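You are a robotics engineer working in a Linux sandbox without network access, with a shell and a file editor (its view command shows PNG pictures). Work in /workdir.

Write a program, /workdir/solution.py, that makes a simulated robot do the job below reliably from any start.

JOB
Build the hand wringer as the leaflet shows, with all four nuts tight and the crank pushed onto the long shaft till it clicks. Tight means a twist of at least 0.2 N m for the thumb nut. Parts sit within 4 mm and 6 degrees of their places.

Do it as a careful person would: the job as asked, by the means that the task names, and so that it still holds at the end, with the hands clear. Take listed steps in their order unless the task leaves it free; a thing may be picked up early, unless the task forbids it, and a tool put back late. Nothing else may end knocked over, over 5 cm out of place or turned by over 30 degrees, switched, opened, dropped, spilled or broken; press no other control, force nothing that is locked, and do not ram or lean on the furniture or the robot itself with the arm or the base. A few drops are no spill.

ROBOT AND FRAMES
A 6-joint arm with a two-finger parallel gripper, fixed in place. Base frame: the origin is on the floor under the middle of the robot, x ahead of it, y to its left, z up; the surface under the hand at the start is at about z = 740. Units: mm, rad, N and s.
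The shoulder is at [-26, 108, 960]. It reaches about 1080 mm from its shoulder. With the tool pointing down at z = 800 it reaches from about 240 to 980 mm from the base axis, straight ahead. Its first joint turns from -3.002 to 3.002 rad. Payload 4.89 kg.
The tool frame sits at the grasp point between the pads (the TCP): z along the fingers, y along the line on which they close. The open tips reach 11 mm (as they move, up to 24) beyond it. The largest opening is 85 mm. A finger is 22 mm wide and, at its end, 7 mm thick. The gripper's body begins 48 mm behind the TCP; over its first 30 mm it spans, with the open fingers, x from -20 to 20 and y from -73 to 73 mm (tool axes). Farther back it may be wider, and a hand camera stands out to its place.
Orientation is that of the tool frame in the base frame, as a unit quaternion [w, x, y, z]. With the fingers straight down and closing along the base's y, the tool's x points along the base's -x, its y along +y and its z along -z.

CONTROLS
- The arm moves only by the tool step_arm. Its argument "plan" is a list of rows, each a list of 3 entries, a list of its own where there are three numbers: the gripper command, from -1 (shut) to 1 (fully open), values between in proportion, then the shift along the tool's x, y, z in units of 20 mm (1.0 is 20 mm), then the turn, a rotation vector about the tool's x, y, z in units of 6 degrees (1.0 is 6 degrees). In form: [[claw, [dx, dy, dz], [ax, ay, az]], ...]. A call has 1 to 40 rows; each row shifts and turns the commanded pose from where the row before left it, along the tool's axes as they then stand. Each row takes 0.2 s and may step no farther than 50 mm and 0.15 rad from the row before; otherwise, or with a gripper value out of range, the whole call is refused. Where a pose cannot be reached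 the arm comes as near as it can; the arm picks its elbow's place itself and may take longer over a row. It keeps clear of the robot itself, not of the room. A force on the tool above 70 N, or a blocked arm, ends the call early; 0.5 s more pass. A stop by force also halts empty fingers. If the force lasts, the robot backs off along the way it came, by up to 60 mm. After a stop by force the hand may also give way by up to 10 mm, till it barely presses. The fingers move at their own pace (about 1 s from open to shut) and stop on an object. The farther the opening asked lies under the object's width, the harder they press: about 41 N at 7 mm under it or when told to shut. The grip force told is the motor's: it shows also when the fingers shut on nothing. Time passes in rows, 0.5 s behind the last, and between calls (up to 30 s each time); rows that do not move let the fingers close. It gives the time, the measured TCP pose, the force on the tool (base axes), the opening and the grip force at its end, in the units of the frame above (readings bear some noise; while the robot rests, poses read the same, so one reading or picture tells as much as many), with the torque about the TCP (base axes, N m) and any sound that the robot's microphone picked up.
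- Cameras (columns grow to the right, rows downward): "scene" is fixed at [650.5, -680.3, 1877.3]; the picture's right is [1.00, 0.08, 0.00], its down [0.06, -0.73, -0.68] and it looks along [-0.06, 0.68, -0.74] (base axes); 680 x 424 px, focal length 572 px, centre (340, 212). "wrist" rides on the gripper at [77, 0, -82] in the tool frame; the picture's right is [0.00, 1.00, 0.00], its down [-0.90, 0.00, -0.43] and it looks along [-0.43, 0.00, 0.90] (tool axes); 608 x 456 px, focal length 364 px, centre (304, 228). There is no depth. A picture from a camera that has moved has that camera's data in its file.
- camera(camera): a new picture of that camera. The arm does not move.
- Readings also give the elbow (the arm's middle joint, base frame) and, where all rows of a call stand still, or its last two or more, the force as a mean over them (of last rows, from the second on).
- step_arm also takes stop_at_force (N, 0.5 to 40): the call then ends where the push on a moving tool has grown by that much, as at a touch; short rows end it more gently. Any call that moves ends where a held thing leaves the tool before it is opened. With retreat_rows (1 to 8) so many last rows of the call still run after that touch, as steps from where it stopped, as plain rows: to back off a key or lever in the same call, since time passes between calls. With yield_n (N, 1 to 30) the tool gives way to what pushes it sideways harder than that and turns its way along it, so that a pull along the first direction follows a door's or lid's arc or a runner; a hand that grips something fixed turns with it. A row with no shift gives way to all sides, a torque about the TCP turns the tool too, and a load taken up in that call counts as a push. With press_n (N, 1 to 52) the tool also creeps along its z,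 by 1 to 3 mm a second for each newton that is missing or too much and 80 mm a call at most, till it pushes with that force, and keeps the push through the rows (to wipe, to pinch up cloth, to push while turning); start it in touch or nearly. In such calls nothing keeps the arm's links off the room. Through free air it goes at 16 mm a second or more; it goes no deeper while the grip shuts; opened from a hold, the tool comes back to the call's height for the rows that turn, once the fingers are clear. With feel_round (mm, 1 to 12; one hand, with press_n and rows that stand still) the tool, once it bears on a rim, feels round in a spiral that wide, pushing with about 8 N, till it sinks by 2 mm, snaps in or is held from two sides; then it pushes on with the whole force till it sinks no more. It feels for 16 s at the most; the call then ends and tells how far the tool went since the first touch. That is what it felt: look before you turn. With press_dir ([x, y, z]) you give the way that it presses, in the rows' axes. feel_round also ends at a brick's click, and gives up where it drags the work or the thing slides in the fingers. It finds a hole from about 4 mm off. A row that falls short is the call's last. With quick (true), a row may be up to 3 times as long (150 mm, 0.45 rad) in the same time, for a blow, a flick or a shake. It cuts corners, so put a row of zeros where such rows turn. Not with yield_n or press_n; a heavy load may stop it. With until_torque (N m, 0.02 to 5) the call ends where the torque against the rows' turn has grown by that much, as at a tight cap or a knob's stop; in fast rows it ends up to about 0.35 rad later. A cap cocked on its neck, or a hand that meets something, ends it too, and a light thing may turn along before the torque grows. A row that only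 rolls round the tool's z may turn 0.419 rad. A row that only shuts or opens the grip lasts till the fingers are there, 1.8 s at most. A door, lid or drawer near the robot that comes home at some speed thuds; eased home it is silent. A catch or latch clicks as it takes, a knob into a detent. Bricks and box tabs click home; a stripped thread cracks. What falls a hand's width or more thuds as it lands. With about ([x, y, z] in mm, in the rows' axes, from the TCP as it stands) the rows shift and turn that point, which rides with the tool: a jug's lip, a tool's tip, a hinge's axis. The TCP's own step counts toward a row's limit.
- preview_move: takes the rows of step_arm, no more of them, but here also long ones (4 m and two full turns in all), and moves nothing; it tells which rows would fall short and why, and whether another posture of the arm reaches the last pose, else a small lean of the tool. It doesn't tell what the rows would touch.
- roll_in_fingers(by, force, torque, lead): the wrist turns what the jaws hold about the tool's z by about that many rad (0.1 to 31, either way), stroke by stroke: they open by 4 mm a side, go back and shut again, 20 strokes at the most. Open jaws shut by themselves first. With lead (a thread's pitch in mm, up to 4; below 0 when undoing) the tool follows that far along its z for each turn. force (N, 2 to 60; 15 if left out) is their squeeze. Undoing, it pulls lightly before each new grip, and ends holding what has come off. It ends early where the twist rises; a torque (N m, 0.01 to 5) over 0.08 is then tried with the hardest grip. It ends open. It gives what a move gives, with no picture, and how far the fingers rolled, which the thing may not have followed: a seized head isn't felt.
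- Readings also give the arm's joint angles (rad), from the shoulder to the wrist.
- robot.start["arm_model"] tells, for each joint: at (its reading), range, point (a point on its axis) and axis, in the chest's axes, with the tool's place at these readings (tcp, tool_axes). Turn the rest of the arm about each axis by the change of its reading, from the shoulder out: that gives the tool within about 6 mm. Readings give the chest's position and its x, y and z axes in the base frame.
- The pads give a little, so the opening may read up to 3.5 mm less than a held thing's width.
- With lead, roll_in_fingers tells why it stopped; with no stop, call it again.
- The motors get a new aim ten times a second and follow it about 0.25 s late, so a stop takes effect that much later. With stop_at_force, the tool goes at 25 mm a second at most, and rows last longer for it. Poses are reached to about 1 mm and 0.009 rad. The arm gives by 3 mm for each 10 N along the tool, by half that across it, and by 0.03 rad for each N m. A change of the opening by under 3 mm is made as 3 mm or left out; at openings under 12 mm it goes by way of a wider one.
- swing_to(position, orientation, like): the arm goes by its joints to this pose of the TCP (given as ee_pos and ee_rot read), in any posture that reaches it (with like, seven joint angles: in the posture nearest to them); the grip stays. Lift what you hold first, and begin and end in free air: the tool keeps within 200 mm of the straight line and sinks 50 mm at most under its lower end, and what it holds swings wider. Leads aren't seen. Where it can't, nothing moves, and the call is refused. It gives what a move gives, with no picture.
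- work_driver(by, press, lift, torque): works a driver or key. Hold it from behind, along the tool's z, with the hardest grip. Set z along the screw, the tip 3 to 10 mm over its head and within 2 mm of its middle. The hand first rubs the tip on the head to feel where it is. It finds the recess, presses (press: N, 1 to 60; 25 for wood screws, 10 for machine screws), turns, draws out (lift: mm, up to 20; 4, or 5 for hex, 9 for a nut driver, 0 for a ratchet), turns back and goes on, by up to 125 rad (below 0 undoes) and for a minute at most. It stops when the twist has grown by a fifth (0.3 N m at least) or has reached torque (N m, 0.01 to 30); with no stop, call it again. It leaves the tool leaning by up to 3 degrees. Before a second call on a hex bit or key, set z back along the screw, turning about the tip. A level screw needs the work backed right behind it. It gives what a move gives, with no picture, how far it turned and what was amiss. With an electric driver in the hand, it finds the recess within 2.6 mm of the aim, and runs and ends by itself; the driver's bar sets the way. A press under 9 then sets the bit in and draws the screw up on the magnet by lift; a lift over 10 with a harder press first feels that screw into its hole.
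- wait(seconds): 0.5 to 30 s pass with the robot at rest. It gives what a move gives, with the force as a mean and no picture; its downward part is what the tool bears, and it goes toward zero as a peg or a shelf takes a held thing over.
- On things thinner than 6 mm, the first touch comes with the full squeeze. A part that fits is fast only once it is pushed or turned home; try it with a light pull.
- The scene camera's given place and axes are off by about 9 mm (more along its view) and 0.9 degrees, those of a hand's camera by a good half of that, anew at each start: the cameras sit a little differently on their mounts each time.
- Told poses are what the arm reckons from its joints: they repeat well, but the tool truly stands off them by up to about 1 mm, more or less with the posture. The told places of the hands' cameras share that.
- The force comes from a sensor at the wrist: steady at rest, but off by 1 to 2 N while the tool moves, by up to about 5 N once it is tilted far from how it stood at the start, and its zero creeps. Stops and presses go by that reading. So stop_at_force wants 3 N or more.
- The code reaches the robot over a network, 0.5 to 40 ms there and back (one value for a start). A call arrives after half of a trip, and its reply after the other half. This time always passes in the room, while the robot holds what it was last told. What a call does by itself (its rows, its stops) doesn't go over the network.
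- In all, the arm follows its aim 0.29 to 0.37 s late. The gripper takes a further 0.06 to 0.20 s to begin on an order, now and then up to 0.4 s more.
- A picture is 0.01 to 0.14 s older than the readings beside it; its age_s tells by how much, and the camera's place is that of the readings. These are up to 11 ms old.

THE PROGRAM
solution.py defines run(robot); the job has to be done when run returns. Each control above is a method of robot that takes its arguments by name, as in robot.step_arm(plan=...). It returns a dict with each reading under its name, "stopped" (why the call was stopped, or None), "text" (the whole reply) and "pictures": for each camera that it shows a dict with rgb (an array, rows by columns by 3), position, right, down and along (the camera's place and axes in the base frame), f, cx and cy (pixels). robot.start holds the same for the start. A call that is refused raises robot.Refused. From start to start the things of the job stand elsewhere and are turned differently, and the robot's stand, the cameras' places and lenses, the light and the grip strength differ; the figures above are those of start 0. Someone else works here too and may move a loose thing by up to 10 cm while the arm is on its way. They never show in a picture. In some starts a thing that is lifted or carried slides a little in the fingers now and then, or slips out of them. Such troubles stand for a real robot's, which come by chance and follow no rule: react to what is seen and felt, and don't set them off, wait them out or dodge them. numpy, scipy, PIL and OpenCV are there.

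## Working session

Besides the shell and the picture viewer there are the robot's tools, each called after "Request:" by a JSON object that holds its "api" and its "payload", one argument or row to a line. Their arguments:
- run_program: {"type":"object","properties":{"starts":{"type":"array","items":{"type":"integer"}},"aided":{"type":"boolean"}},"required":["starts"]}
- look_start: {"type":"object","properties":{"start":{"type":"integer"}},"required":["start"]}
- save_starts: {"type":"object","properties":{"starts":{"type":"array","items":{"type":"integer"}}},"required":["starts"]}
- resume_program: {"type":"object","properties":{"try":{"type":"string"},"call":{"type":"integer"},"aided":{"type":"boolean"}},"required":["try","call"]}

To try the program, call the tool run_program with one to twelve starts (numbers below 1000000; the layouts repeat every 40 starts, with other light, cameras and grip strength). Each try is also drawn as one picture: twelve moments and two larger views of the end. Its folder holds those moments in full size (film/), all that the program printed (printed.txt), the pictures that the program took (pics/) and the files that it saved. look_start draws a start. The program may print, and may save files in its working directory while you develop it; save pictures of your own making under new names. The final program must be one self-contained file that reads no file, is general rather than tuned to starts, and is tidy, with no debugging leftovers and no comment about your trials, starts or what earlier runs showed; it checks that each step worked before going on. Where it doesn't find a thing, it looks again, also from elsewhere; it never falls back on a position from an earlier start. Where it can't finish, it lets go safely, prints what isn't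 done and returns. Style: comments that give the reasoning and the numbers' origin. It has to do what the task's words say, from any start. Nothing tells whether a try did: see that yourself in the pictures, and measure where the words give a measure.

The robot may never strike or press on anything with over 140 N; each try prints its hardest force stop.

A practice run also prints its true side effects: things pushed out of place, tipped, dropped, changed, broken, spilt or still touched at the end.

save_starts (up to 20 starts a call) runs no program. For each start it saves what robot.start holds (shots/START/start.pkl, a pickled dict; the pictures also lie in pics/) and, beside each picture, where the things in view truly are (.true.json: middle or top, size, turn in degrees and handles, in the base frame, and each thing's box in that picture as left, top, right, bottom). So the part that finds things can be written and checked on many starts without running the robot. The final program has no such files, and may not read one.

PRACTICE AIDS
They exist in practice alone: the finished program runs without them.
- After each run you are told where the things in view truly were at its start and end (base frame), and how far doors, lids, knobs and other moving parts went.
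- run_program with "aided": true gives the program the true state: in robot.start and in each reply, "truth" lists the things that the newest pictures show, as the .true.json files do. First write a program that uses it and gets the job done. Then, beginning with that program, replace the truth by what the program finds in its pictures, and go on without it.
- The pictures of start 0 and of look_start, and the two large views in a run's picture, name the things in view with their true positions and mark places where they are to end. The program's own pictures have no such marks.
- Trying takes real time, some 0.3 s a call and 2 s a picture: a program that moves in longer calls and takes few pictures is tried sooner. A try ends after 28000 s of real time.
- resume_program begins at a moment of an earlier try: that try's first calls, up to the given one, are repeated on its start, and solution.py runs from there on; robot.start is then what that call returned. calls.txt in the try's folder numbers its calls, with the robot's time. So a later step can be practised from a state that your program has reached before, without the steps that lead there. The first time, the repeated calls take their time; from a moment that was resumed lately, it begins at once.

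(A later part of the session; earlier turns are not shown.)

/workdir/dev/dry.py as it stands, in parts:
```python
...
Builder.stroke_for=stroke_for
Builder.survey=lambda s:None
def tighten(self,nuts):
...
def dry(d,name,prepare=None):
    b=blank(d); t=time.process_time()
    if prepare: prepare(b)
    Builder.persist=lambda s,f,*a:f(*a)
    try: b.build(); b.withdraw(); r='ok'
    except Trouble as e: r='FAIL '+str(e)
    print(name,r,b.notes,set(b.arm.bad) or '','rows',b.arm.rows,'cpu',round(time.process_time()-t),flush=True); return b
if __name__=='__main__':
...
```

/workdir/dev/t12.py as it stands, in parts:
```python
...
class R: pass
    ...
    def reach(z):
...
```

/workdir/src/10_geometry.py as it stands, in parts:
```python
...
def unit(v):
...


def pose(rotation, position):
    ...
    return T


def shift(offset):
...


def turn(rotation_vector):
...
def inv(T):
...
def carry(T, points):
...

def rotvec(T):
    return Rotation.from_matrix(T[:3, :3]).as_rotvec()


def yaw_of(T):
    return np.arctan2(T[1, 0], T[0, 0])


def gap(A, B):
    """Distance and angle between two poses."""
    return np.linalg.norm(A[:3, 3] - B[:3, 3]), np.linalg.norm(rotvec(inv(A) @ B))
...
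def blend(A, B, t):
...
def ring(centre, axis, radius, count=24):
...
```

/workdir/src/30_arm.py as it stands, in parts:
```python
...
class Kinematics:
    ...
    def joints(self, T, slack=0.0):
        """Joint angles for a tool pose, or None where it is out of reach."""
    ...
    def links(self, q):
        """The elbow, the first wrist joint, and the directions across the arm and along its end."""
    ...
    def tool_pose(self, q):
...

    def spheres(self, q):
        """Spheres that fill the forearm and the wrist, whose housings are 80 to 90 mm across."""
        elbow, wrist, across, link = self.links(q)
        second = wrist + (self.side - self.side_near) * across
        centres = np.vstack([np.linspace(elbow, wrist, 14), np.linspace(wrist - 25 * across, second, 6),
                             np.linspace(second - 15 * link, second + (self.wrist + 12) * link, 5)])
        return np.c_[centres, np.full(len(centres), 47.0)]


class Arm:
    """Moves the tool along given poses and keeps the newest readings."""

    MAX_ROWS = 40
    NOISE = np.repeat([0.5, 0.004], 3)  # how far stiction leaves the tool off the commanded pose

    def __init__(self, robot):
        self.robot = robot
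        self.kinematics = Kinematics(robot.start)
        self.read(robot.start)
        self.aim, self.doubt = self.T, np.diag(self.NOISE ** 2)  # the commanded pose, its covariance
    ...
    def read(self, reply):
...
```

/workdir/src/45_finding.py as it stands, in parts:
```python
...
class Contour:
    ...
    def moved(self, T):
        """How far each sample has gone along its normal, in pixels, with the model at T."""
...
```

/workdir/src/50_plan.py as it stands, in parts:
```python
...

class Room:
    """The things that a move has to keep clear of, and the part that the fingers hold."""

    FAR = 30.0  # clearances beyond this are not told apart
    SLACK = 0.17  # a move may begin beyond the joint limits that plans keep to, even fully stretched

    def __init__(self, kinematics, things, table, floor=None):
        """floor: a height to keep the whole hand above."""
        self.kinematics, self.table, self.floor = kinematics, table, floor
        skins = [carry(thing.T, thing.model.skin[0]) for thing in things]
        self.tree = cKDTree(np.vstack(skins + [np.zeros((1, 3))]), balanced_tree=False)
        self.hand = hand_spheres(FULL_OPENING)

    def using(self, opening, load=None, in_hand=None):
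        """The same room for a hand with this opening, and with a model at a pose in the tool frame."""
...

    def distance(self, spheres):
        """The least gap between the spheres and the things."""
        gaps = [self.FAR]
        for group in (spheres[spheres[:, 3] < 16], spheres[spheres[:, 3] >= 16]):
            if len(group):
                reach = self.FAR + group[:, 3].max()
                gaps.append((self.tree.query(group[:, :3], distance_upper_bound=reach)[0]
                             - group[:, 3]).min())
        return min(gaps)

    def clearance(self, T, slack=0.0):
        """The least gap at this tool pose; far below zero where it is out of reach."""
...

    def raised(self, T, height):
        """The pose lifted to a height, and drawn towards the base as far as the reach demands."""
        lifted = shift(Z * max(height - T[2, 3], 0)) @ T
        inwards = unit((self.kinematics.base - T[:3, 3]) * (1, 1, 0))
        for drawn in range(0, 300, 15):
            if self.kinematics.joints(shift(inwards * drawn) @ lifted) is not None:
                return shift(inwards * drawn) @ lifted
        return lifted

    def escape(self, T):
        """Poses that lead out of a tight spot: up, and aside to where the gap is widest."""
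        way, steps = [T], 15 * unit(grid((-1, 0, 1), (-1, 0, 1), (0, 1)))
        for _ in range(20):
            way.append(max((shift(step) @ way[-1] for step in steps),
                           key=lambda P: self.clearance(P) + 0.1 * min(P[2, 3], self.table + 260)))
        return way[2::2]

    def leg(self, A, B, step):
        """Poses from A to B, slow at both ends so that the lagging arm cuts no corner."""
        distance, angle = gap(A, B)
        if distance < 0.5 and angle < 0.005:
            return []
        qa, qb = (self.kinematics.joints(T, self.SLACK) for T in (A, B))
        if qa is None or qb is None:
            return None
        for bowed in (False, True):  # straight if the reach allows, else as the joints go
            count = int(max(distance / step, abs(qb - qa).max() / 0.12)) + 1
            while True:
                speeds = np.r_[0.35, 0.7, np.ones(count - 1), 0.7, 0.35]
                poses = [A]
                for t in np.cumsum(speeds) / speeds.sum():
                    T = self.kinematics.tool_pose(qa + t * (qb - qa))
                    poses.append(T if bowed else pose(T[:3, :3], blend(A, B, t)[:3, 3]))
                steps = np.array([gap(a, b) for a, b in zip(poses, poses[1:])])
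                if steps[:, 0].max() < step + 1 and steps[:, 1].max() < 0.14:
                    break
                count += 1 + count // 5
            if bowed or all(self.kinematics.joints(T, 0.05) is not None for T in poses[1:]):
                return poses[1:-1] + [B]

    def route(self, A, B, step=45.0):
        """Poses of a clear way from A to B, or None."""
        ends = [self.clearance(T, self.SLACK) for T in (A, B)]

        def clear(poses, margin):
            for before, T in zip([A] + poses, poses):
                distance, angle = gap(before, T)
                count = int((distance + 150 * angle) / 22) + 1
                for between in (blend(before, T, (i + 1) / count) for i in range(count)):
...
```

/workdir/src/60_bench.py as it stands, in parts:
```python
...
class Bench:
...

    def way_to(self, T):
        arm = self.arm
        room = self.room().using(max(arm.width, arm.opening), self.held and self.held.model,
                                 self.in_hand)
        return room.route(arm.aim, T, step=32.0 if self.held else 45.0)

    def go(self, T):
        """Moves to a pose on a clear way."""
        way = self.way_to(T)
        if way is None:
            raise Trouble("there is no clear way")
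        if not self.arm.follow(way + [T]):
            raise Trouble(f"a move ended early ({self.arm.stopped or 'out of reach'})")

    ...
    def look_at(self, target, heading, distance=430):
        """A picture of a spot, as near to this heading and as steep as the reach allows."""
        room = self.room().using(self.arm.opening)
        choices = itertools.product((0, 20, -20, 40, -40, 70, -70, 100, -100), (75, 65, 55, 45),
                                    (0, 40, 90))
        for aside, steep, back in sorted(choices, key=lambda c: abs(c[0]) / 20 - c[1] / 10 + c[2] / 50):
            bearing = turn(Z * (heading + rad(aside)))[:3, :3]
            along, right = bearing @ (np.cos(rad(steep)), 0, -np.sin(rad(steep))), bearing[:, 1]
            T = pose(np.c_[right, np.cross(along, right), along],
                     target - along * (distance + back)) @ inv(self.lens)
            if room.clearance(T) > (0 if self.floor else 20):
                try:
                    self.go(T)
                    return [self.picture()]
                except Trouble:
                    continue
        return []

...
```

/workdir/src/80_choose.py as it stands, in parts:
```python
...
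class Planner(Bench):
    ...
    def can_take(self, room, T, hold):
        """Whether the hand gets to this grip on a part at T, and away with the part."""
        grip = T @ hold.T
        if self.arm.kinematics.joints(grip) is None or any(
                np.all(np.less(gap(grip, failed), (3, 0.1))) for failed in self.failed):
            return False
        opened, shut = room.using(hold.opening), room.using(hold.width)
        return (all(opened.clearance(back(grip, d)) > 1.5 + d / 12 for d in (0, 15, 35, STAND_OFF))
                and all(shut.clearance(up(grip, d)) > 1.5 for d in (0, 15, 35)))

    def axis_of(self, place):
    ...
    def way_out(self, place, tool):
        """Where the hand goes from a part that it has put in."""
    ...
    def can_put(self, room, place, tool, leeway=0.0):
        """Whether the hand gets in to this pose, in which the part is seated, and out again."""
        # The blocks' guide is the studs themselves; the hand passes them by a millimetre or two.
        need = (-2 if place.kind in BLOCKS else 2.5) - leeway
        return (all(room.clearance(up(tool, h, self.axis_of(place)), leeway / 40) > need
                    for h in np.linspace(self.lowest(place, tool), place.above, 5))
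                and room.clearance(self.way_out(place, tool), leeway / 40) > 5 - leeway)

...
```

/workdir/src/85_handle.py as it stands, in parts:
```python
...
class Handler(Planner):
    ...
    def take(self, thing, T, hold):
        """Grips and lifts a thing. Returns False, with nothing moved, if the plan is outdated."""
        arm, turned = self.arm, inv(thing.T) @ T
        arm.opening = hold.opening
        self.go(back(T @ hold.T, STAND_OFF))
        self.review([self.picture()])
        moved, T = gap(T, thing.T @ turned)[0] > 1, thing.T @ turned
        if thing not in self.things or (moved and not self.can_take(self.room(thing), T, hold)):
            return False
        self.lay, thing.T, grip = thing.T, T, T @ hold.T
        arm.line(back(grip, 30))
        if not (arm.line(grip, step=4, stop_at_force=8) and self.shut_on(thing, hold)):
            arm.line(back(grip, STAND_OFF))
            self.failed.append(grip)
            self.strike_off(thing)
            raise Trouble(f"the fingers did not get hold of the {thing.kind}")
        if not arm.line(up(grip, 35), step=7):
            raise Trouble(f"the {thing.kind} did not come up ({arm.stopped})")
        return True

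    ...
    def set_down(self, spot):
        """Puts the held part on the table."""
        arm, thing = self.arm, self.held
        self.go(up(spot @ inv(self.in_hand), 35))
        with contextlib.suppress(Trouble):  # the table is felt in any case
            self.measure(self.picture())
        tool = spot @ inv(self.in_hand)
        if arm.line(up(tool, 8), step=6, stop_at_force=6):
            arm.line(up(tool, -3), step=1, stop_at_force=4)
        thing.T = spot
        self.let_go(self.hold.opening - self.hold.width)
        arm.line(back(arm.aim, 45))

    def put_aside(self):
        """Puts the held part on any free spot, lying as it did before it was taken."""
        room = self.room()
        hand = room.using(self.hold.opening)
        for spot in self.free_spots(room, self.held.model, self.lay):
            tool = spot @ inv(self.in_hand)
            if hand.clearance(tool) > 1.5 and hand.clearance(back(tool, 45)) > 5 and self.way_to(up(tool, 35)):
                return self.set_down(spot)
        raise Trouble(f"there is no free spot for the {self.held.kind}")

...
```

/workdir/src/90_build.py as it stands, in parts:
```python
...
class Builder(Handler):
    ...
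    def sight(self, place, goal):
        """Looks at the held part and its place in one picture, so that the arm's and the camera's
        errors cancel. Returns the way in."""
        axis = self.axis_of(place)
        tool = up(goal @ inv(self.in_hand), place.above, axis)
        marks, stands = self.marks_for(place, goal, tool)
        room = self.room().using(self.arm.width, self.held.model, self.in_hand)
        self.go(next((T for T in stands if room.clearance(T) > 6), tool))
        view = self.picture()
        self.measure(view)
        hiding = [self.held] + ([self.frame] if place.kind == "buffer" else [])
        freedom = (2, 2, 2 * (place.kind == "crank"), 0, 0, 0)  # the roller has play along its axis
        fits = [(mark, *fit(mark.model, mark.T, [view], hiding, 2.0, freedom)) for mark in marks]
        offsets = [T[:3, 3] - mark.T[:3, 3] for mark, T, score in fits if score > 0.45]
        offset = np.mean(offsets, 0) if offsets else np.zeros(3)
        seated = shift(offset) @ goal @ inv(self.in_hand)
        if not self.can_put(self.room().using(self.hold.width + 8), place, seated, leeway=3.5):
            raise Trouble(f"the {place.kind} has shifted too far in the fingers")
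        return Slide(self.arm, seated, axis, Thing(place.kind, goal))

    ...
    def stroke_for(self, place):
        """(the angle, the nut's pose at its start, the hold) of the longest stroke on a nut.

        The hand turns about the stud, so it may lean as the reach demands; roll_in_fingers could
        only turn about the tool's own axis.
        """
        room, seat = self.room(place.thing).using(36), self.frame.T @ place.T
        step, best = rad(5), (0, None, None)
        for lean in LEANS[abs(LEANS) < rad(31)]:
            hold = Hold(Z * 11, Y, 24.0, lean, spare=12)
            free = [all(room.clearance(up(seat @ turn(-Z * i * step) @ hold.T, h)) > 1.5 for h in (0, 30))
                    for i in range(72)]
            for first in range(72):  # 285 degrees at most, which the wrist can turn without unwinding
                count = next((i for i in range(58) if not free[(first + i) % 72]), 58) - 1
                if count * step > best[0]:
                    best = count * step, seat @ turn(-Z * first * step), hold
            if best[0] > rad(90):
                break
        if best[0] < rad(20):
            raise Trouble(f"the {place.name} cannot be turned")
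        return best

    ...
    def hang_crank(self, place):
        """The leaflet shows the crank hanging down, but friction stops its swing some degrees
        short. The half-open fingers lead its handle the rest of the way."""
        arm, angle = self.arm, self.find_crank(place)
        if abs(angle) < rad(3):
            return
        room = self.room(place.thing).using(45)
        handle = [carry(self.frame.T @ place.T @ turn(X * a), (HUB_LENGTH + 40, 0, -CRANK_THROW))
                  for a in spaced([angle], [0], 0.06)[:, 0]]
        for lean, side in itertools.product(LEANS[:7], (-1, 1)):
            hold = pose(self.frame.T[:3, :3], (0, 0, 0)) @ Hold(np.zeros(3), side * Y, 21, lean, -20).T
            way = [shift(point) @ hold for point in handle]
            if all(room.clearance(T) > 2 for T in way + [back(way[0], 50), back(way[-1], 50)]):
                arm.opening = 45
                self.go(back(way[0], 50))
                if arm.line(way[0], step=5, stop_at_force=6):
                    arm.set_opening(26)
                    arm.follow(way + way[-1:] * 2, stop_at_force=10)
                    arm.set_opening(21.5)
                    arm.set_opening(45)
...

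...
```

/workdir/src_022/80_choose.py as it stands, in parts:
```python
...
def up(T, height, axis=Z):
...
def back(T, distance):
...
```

```bash
cd /workdir && rm -rf src_023 && cp -r src src_023 && python - <<'E'
def sub(path,old,new,count=1):
    s=open(path).read(); assert old in s,(path,old[:60]); open(path,'w').write(s.replace(old,new,count))
def between(path,a,b,new):
    s=open(path).read(); i=s.index(a); j=s.index(b,i) if b else len(s); open(path,'w').write(s[:i]+new+s[j:])

between('src/30_arm.py','    def spheres(self, q):','\n\nclass Arm:','''    def spheres(self, q):
        """Spheres that fill the forearm and the wrist, whose housings are up to 130 and 95 mm across."""
        elbow, wrist, across, link = self.links(q)
        second = wrist + (self.side - self.side_near) * across
        centres = np.vstack([np.linspace(elbow, wrist, 12), np.linspace(wrist + 25 * across, second, 5),
                             np.linspace(second - 15 * link, second + (self.wrist + 12) * link, 5)])
        return np.c_[centres, np.repeat([68.0, 49.0], [12, 10])]
''')

between('src/50_plan.py','    def route(self, A, B, step=45.0):',None,'''
class Route:
    """The search for a clear way from A to B."""

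    def __init__(self, room, A, B):
        self.room, self.A, self.B = room, A, B
        self.ends = [(T, room.clearance(T, room.SLACK)) for T in (A, B)]

    def clear(self, T, margin):
        """Near its ends the way cannot be clearer than they are."""
        allowed = [clearance - 1 + 0.1 * np.linalg.norm((T - end)[:3, 3]) for end, clearance in self.ends]
        return self.room.clearance(T, self.room.SLACK) >= min(margin, *allowed)

    def through(self, vias, margin, step):
        """Poses that lead from the first via through the others, or None if that is not clear."""
        if not all(self.clear(T, margin) for T in vias):
            return None
        poses = vias[:1]
        for a, b in zip(vias, vias[1:]):
            leg = self.room.leg(a, b, step)
            if leg is None:
                return None
            for T in leg:
                distance, angle = gap(poses[-1], T)
                count = int((distance + 150 * angle) / 22) + 1
                if not all(self.clear(blend(poses[-1], T, (i + 1) / count), margin) for i in range(count)):
                    return None
                poses.append(T)
        return poses[1:]

    def overhead(self, step):
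        """A way that passes over whatever is in between, or None."""
        room, A, B = self.room, self.A, self.B

        def escapes():
            yield [A], [B]
            yield room.escape(A), [B]
            yield room.escape(A), room.escape(B)[::-1]

        def ways():
            # Longer ways pass over the height of any loose part, since one may have been moved.
            near = np.linalg.norm((A - B)[:2, 3]) < 40
            yield [] if near else [room.raised(T, room.table + 100) for T in (A, B)]
            for out, home in escapes():
                top = max(out[-1][2, 3], home[0][2, 3])
                for height in [top] + [h for h in room.table + np.arange(130, 460, 40) if h > top]:
                    yield out + [room.raised(out[-1], height), room.raised(home[0], height)] + home
            generator = np.random.default_rng(0)
            for _ in range(40):  # detours at random
                yield [room.raised(shift(generator.normal(0, 40, 3) * (1, 1, 0)) @ T,
                                   room.table + generator.uniform(200, 450)) for T in (A, B)]

        found = (self.through([A, *vias, B], margin, step) for margin in (18, 8) for vias in ways())
        return next((poses for poses in found if poses is not None), None)

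    def low(self, inland):
        """A way on which a load stays low till it is beside its goal, or None. What slips from a
        few centimetres stays where it lands; from the studs' height it may bounce off the table.

        inland tells how far spots lie from the table's edge.
        """
        room, A, B = self.room, self.A, self.B
        if A[2, 3] > room.lowered(A, A[:3, 3], 2 * LIFT)[2, 3]:
            return None
        # The foot is where the load rises: near the goal, and the farther inland the higher it goes.
        feet = np.vstack([B[:3, 3]] + [ring(B[:3, 3], Z, radius, 16) for radius in range(50, 260, 40)])
        rise = max(B[2, 3] - room.lowered(B, B[:3, 3], LIFT)[2, 3], 0) / 50
        risks = (np.linalg.norm((feet - A[:3, 3])[:, :2], axis=1)
                 + (1.5 + rise) * np.linalg.norm(feet - B[:3, 3], axis=1)
                 + rise * np.maximum(300 - inland(feet), 0))

        def rises():
            for foot in feet[np.argsort(risks)]:
                for height in (LIFT, 2 * LIFT):
                    bottom = room.lowered(B, foot, height)
                    top = pose(B[:3, :3], (*foot[:2], max(bottom[2, 3], B[2, 3])))
                    poses = self.through([bottom, top, B], 10, 36)
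                    if poses is not None:
                        yield bottom, height, poses

        for bottom, height, poses in itertools.islice(rises(), 24):
            start = up(A, height - LIFT)
            half = room.halfway(start, bottom)
            aside = np.cross(Z, unit(bottom[:3, 3] - A[:3, 3]))
            bends = [room.lowered(half, half[:3, 3] + aside * offset, height)
                     for offset in (80, -80, 160, -160, 260, -260)]
            for vias in [[]] + [[bend] for bend in bends if inland(bend[:3, 3]) > 90]:
                along = self.through([A, start, *vias, bottom], 10, 22)  # what falls rolls on at this pace
                if along is not None:
                    return along + poses
        return None
''')
sub('src/50_plan.py','''    def escape(self, T):''','''    def lowered(self, T, spot, height):
        """The pose over a spot, with the lowest point of hand and load at a height over the table."""
        lowest = (self.hand[:, :3] @ T[2, :3] - self.hand[:, 3]).min()
        return pose(T[:3, :3], (*spot[:2], self.table + height - lowest))

    def halfway(self, A, B):
        """The pose midway between two, turned as the joints go."""
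        qa, qb = (self.kinematics.joints(T, self.SLACK) for T in (A, B))
        middle = blend(A, B, 0.5)
        if qa is not None and qb is not None:
            middle[:3, :3] = self.kinematics.tool_pose((qa + qb) / 2)[:3, :3]
        return middle

    def escape(self, T):''')
sub('src/50_plan.py','''class Room:''','''LIFT = 35.0  # how high a part is lifted to be carried


class Room:''')
between('src/60_bench.py','    def way_to(self, T):','    def go(self, T):','''    def inland(self, spots):
        """How far spots lie from the table's edge."""
        return self.off_table.query(spots * (1, 1, 0) + Z * self.table)[0]

    def way_to(self, T):
        """Poses of a clear way to T, or None."""
        arm = self.arm
        room = self.room().using(max(arm.width, arm.opening), self.held and self.held.model,
                                 self.in_hand)
        route = Route(room, arm.aim, T)
        poses = route.low(self.inland) if self.held else None
        if poses is None:
            poses = route.overhead(32 if self.held else 45)
        return None if poses is None else poses + [T]

''')
sub('src/85_handle.py','up(grip, 35), step=7','up(grip, LIFT), step=7')
sub('src/85_handle.py','self.go(up(spot @ inv(self.in_hand), 35))','self.go(up(spot @ inv(self.in_hand), LIFT))')
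sub('src/85_handle.py','self.way_to(up(tool, 35))','self.way_to(up(tool, LIFT))')
sub('src/80_choose.py','for d in (0, 15, 35)))','for d in (0, 15, LIFT)))')
s=open('dev/dry.py').read()
s=s.replace("Builder.survey=lambda s:None","""_low=Route.low; STAT=[]
def low(self,inland):
    t=time.process_time(); r=_low(self,inland); A,B=self.A,self.B; room=self.room
    if A[2,3]<=room.lowered(A,A[:3,3],70)[2,3]:
        if r is None: STAT.append(f'NOLOW({time.process_time()-t:.0f}s)')
        else:
            h=np.array([T[2,3]-room.lowered(T,T[:3,3],0)[2,3] for T in r+[B]]); lowr=int((h<80).sum()); foot=(r+[B])[max(lowr-1,0)]
            STAT.append(f'{lowr}/{len(h)-lowr}:{np.linalg.norm((foot-B)[:2,3]):.0f}e{inland(foot[:3,3]):.0f}'+(f'({time.process_time()-t:.0f}s)' if time.process_time()-t>1 else ''))
    return r
Route.low=low
Builder.survey=lambda s:None""").replace("'cpu',round(time.process_time()-t),flush=True); return b","'cpu',round(time.process_time()-t),*(STAT if os.environ.get('V') else [x for x in STAT if '(' in x]),flush=True); STAT.clear(); return b")
open('dev/dry.py','w').write(s)
E
export OMP_NUM_THREADS=1 OPENBLAS_NUM_THREADS=1; V=1 python dev/dry.py layouts/t37.pkl layouts/t22.pkl layouts/t29.pkl layouts/t5.pkl
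```

```text
layouts/t37.pkl ok ['pan:18°', 'span110/-12'] {'reach'} rows 5988 cpu 47 38/10:130e107(11s) 22/14:90e317 37/13:50e229 30/15:90e202(2s) 22/16:92e326 36/14:50e211 32/15:90e195(4s) 34/15:90e221(2s) 21/14:50e212 32/14:90e315 36/13:50e218 34/17:170e164(4s) 24/14:90e311 15/15:129e271 9/15:131e322 27/15:130e198(1s) 22/0:0e271
Still running in the background as job /tmp/bash_jobs.1000/2ebeb719885e (pid 4802).
```

```bash
cd /workdir; kill -- -$(cat /tmp/bash_jobs.1000/2ebeb719885e/pid); python - <<'E'
def between(path,a,b,new):
    s=open(path).read(); i=s.index(a); j=s.index(b,i) if b else len(s); open(path,'w').write(s[:i]+new+s[j:])
between('src/50_plan.py','    def leg(self, A, B, step):','\n\nclass Route:','''    def leg(self, A, B, step):
        """Poses from A to B, slow at both ends so that the lagging arm cuts no corner; or None."""
        distance, angle = gap(A, B)
        if distance < 0.5 and angle < 0.005:
            return []
        qa, qb = (self.kinematics.joints(T, self.SLACK) for T in (A, B))
        if qa is None or qb is None:
            return None
        least = max(distance / step, abs(qb - qa).max() / 0.12)
        # Straight if the reach allows, else as the joints go; in more rows if some are too long.
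        for bowed, more in itertools.product((False, True), (1, 1.2, 1.5, 2.2)):
            speeds = np.r_[0.35, 0.7, np.ones(int(least * more)), 0.7, 0.35]
            poses = []
            for t in np.cumsum(speeds)[:-1] / speeds.sum():
                T = self.kinematics.tool_pose(qa + t * (qb - qa))
                poses.append(T if bowed else pose(T[:3, :3], A[:3, 3] + t * (B - A)[:3, 3]))
            if (all(self.kinematics.joints(T, 0.05) is not None for T in poses)
                    and all(np.all(np.less(gap(a, b), (step + 1, 0.14)))
                            for a, b in zip([A] + poses, poses + [B]))):
                return poses + [B]
        return None
''')
between('src/10_geometry.py','def rotvec(T):','def yaw_of','''def rotvec(T):
    """The rotation vector of a pose."""
    sine = np.array([T[2, 1] - T[1, 2], T[0, 2] - T[2, 0], T[1, 0] - T[0, 1]]) / 2
    angle = np.arctan2(np.linalg.norm(sine), (np.trace(T[:3, :3]) - 1) / 2)
    if angle > 3:  # near a half turn the sine tells nothing of the axis
        return Rotation.from_matrix(T[:3, :3]).as_rotvec()
    return sine / np.sinc(angle / np.pi)


''')
E
export OMP_NUM_THREADS=1 OPENBLAS_NUM_THREADS=1; V=1 timeout 300 python -m cProfile -o /tmp/p.prof dev/dry.py layouts/t37.pkl; python -c "
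import pstats; pstats.Stats('/tmp/p.prof').sort_stats('cumtime').print_stats(28)" | cut -c1-150 | tail -32
```

```text
layouts/t37.pkl ok ['pan:18°', 'span110/-12']  rows 5972 cpu 51 NOLOW(11s) 22/14:90e317 37/13:50e229 30/15:90e202(2s) 22/14:90e285(1s) 36/14:50e211 32/15:90e195(4s) 34/15:90e221(1s) 21/14:50e212 32/14:90e315 36/13:50e218 34/17:170e164(4s) 24/14:90e311 13/16:90e188 11/15:130e270 27/15:130e198 22/0:0e271

   ncalls  tottime  percall  cumtime  percall filename:lineno(function)
    524/1    0.005    0.000   52.659   52.659 {built-in method builtins.exec}
        1    0.000    0.000   52.659   52.659 dev/dry.py:1(<module>)
        1    0.000    0.000   51.558   51.558 dev/dry.py:57(dry)
        1    0.000    0.000   51.516   51.516 /workdir/src/90_build.py:322(build)
       24    0.000    0.000   51.516    2.147 dev/dry.py:60(<lambda>)
       17    0.000    0.000   47.871    2.816 /workdir/src/90_build.py:167(fill)
    82349    0.037    0.000   34.254    0.000 {built-in method builtins.all}
    13433    0.216    0.000   33.271    0.002 /workdir/src/50_plan.py:41(clearance)
       48    0.001    0.000   32.158    0.670 /workdir/src/60_bench.py:64(go)
       48    0.001    0.000   32.012    0.667 /workdir/src/60_bench.py:53(way_to)
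     1457    0.030    0.000   30.841    0.021 /workdir/src/50_plan.py:118(through)
    11991   29.337    0.002   30.043    0.003 /workdir/src/50_plan.py:31(distance)
       17    0.000    0.000   29.952    1.762 /workdir/src/90_build.py:115(put_on)
       17    0.002    0.000   29.799    1.753 /workdir/src/90_build.py:95(sight)
     7491    0.063    0.000   27.847    0.004 /workdir/src/50_plan.py:113(clear)
       17    0.002    0.000   27.199    1.600 dev/dry.py:43(low)
       17    0.005    0.000   27.189    1.599 /workdir/src/50_plan.py:160(low)
       17    0.001    0.000   17.917    1.054 /workdir/src/85_handle.py:11(fetch)
     8278    0.014    0.000   16.509    0.002 /workdir/src/50_plan.py:130(<genexpr>)
       78    0.008    0.000   14.297    0.183 /workdir/src/50_plan.py:176(rises)
  800/409    0.001    0.000   12.474    0.030 {built-in method builtins.any}
       17    0.000    0.000   12.473    0.734 /workdir/src/85_handle.py:20(<genexpr>)
       17    0.042    0.002   12.473    0.734 /workdir/src/80_choose.py:84(stranded)
     4071    0.007    0.000   11.716    0.003 /workdir/src/50_plan.py:120(<genexpr>)
      285    2.616    0.009    8.462    0.030 /workdir/src/50_plan.py:14(__init__)
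   158347    4.792    0.000    6.375    0.000 /workdir/src/30_arm.py:76(joints)
      170    0.565    0.003    5.525    0.033 /workdir/src/80_choose.py:58(options)
```

```bash
cd /workdir; python - <<'E'
def sub(path,old,new,count=1):
    s=open(path).read(); assert old in s,(path,old[:60]); open(path,'w').write(s.replace(old,new,count))
def between(path,a,b,new):
    s=open(path).read(); i=s.index(a); j=s.index(b,i) if b else len(s); open(path,'w').write(s[:i]+new+s[j:])
between('src/50_plan.py','    def distance(self, spheres):','    def raised(self','''    def clearance(self, T, slack=0.0, enough=30.0):
        """The least gap at this tool pose, up to what is enough; far below zero out of reach."""
        q = self.kinematics.joints(T, slack)
        if q is None:
            return -1000.0
        spheres = np.vstack([np.c_[carry(T, self.hand[:, :3]), self.hand[:, 3]],
                             self.kinematics.spheres(q)])
        above = spheres[:, 2] - spheres[:, 3] - (self.floor or self.table)
        # Pads and load work right at the table, whose height is known far better than a thing's place.
        above[spheres[:, 3] < 5] += 10
        least, sizes = min(above.min(), enough), np.digitize(spheres[:, 3], (5, 16))
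        for size in range(3):  # by size, since the search is the faster the shorter its reach
            centres, radii = np.hsplit(spheres[sizes == size], [3])
            distances = self.tree.query(centres, distance_upper_bound=max(least + radii.max(), 0.1))[0]
            least = min(least, (distances - radii[:, 0]).min())
        return least

    def is_clear(self, T, margin, slack=0.0):
        return self.clearance(T, slack, margin) >= margin

''')
sub('src/50_plan.py','''    FAR = 30.0  # clearances beyond this are not told apart\n''','')
sub('src/50_plan.py','return self.room.clearance(T, self.room.SLACK) >= min(margin, *allowed)','return self.room.is_clear(T, min(margin, *allowed), self.room.SLACK)')
sub('src/60_bench.py','room.clearance(T) > (0 if self.floor else 20)','room.is_clear(T, 0 if self.floor else 20)')
sub('src/80_choose.py','opened.clearance(back(grip, d)) > 1.5 + d / 12','opened.is_clear(back(grip, d), 1.5 + d / 12)')
sub('src/80_choose.py','shut.clearance(up(grip, d)) > 1.5','shut.is_clear(up(grip, d), 1.5)')
sub('src/80_choose.py','room.clearance(up(tool, h, self.axis_of(place)), leeway / 40) > need','room.is_clear(up(tool, h, self.axis_of(place)), need, leeway / 40)')
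sub('src/80_choose.py','room.clearance(self.way_out(place, tool), leeway / 40) > 5 - leeway','room.is_clear(self.way_out(place, tool), 5 - leeway, leeway / 40)')
sub('src/85_handle.py','''            if hand.clearance(tool) > 1.5 and hand.clearance(back(tool, 45)) > 5 and self.way_to(up(tool, LIFT)):''','''            if (hand.is_clear(tool, 1.5) and hand.is_clear(back(tool, 45), 5)
                    and self.way_to(up(tool, LIFT))):''')
sub('src/90_build.py','room.clearance(T) > 6','room.is_clear(T, 6)')
sub('src/90_build.py','room.clearance(up(seat @ turn(-Z * i * step) @ hold.T, h)) > 1.5','room.is_clear(up(seat @ turn(-Z * i * step) @ hold.T, h), 1.5)')
sub('src/90_build.py','room.clearance(T) > 2','room.is_clear(T, 2)')
E
grep -n "clearance(" src/*.py; export OMP_NUM_THREADS=1 OPENBLAS_NUM_THREADS=1; V=1 timeout 400 python dev/dry.py layouts/t37.pkl layouts/t22.pkl layouts/t29.pkl layouts/t5.pkl
```

```text
src/50_plan.py:30:    def clearance(self, T, slack=0.0, enough=30.0):
src/50_plan.py:48:        return self.clearance(T, slack, margin) >= margin
src/50_plan.py:77:                           key=lambda P: self.clearance(P) + 0.1 * min(P[2, 3], self.table + 260)))
src/50_plan.py:108:        self.ends = [(T, room.clearance(T, room.SLACK)) for T in (A, B)]
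layouts/t37.pkl ok ['pan:18°', 'span110/-12']  rows 5972 cpu 24 NOLOW(3s) 22/14:90e317 37/13:50e229 30/15:90e202 22/14:90e285 36/14:50e211 32/15:90e195(1s) 34/15:90e221 21/14:50e212 32/14:90e315 36/13:50e218 34/17:170e164(1s) 24/14:90e311 13/16:90e188 11/15:130e270 27/15:130e198 22/0:0e271
layouts/t22.pkl ok ['MOVE pan', 'middle block:6°', 'MOVE middle block']  rows 5784 cpu 35 NOLOW(2s) 37/12:170e164(4s) 24/14:90e318 23/14:90e317 30/13:90e202(1s) 22/14:90e317 41/0:0e169 38/17:130e197(3s) 28/17:130e405(1s) NOLOW(2s) 16/15:90e191 30/14:90e315 34/14:90e316 28/15:130e376 18/17:170e189(2s) 28/16:90e324 18/14:90e307 42/14:90e221 23/0:0e271
layouts/t29.pkl ok ['upper block:-30°', 'MOVE upper block', 'pan:0°', 'span130/-12']  rows 6137 cpu 21 23/0:0e82 37/13:130e204(1s) 32/13:50e284 46/13:50e229 30/15:90e202 26/14:90e250 39/16:90e282 26/16:130e165(1s) 34/14:90e284 42/13:50e212 18/18:130e224 17/16:90e221 22/18:250e282 29/19:130e181 19/15:90e188 26/16:130e273 21/16:130e203 22/0:0e271
layouts/t5.pkl ok ['MOVE middle block', 'MOVE upper block']  rows 5677 cpu 35 NOLOW(2s) 24/14:90e316 21/14:90e316 31/13:90e202(2s) 30/14:90e351 32/0:0e333 NOLOW(3s) 32/14:130e405(2s) NOLOW(3s) 15/0:0e209 17/17:130e325 32/14:90e314 22/13:50e352 28/15:130e376 40/14:90e425(1s) 22/13:50e258 14/14:90e295 36/14:90e186(1s) 19/2:0e285
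```

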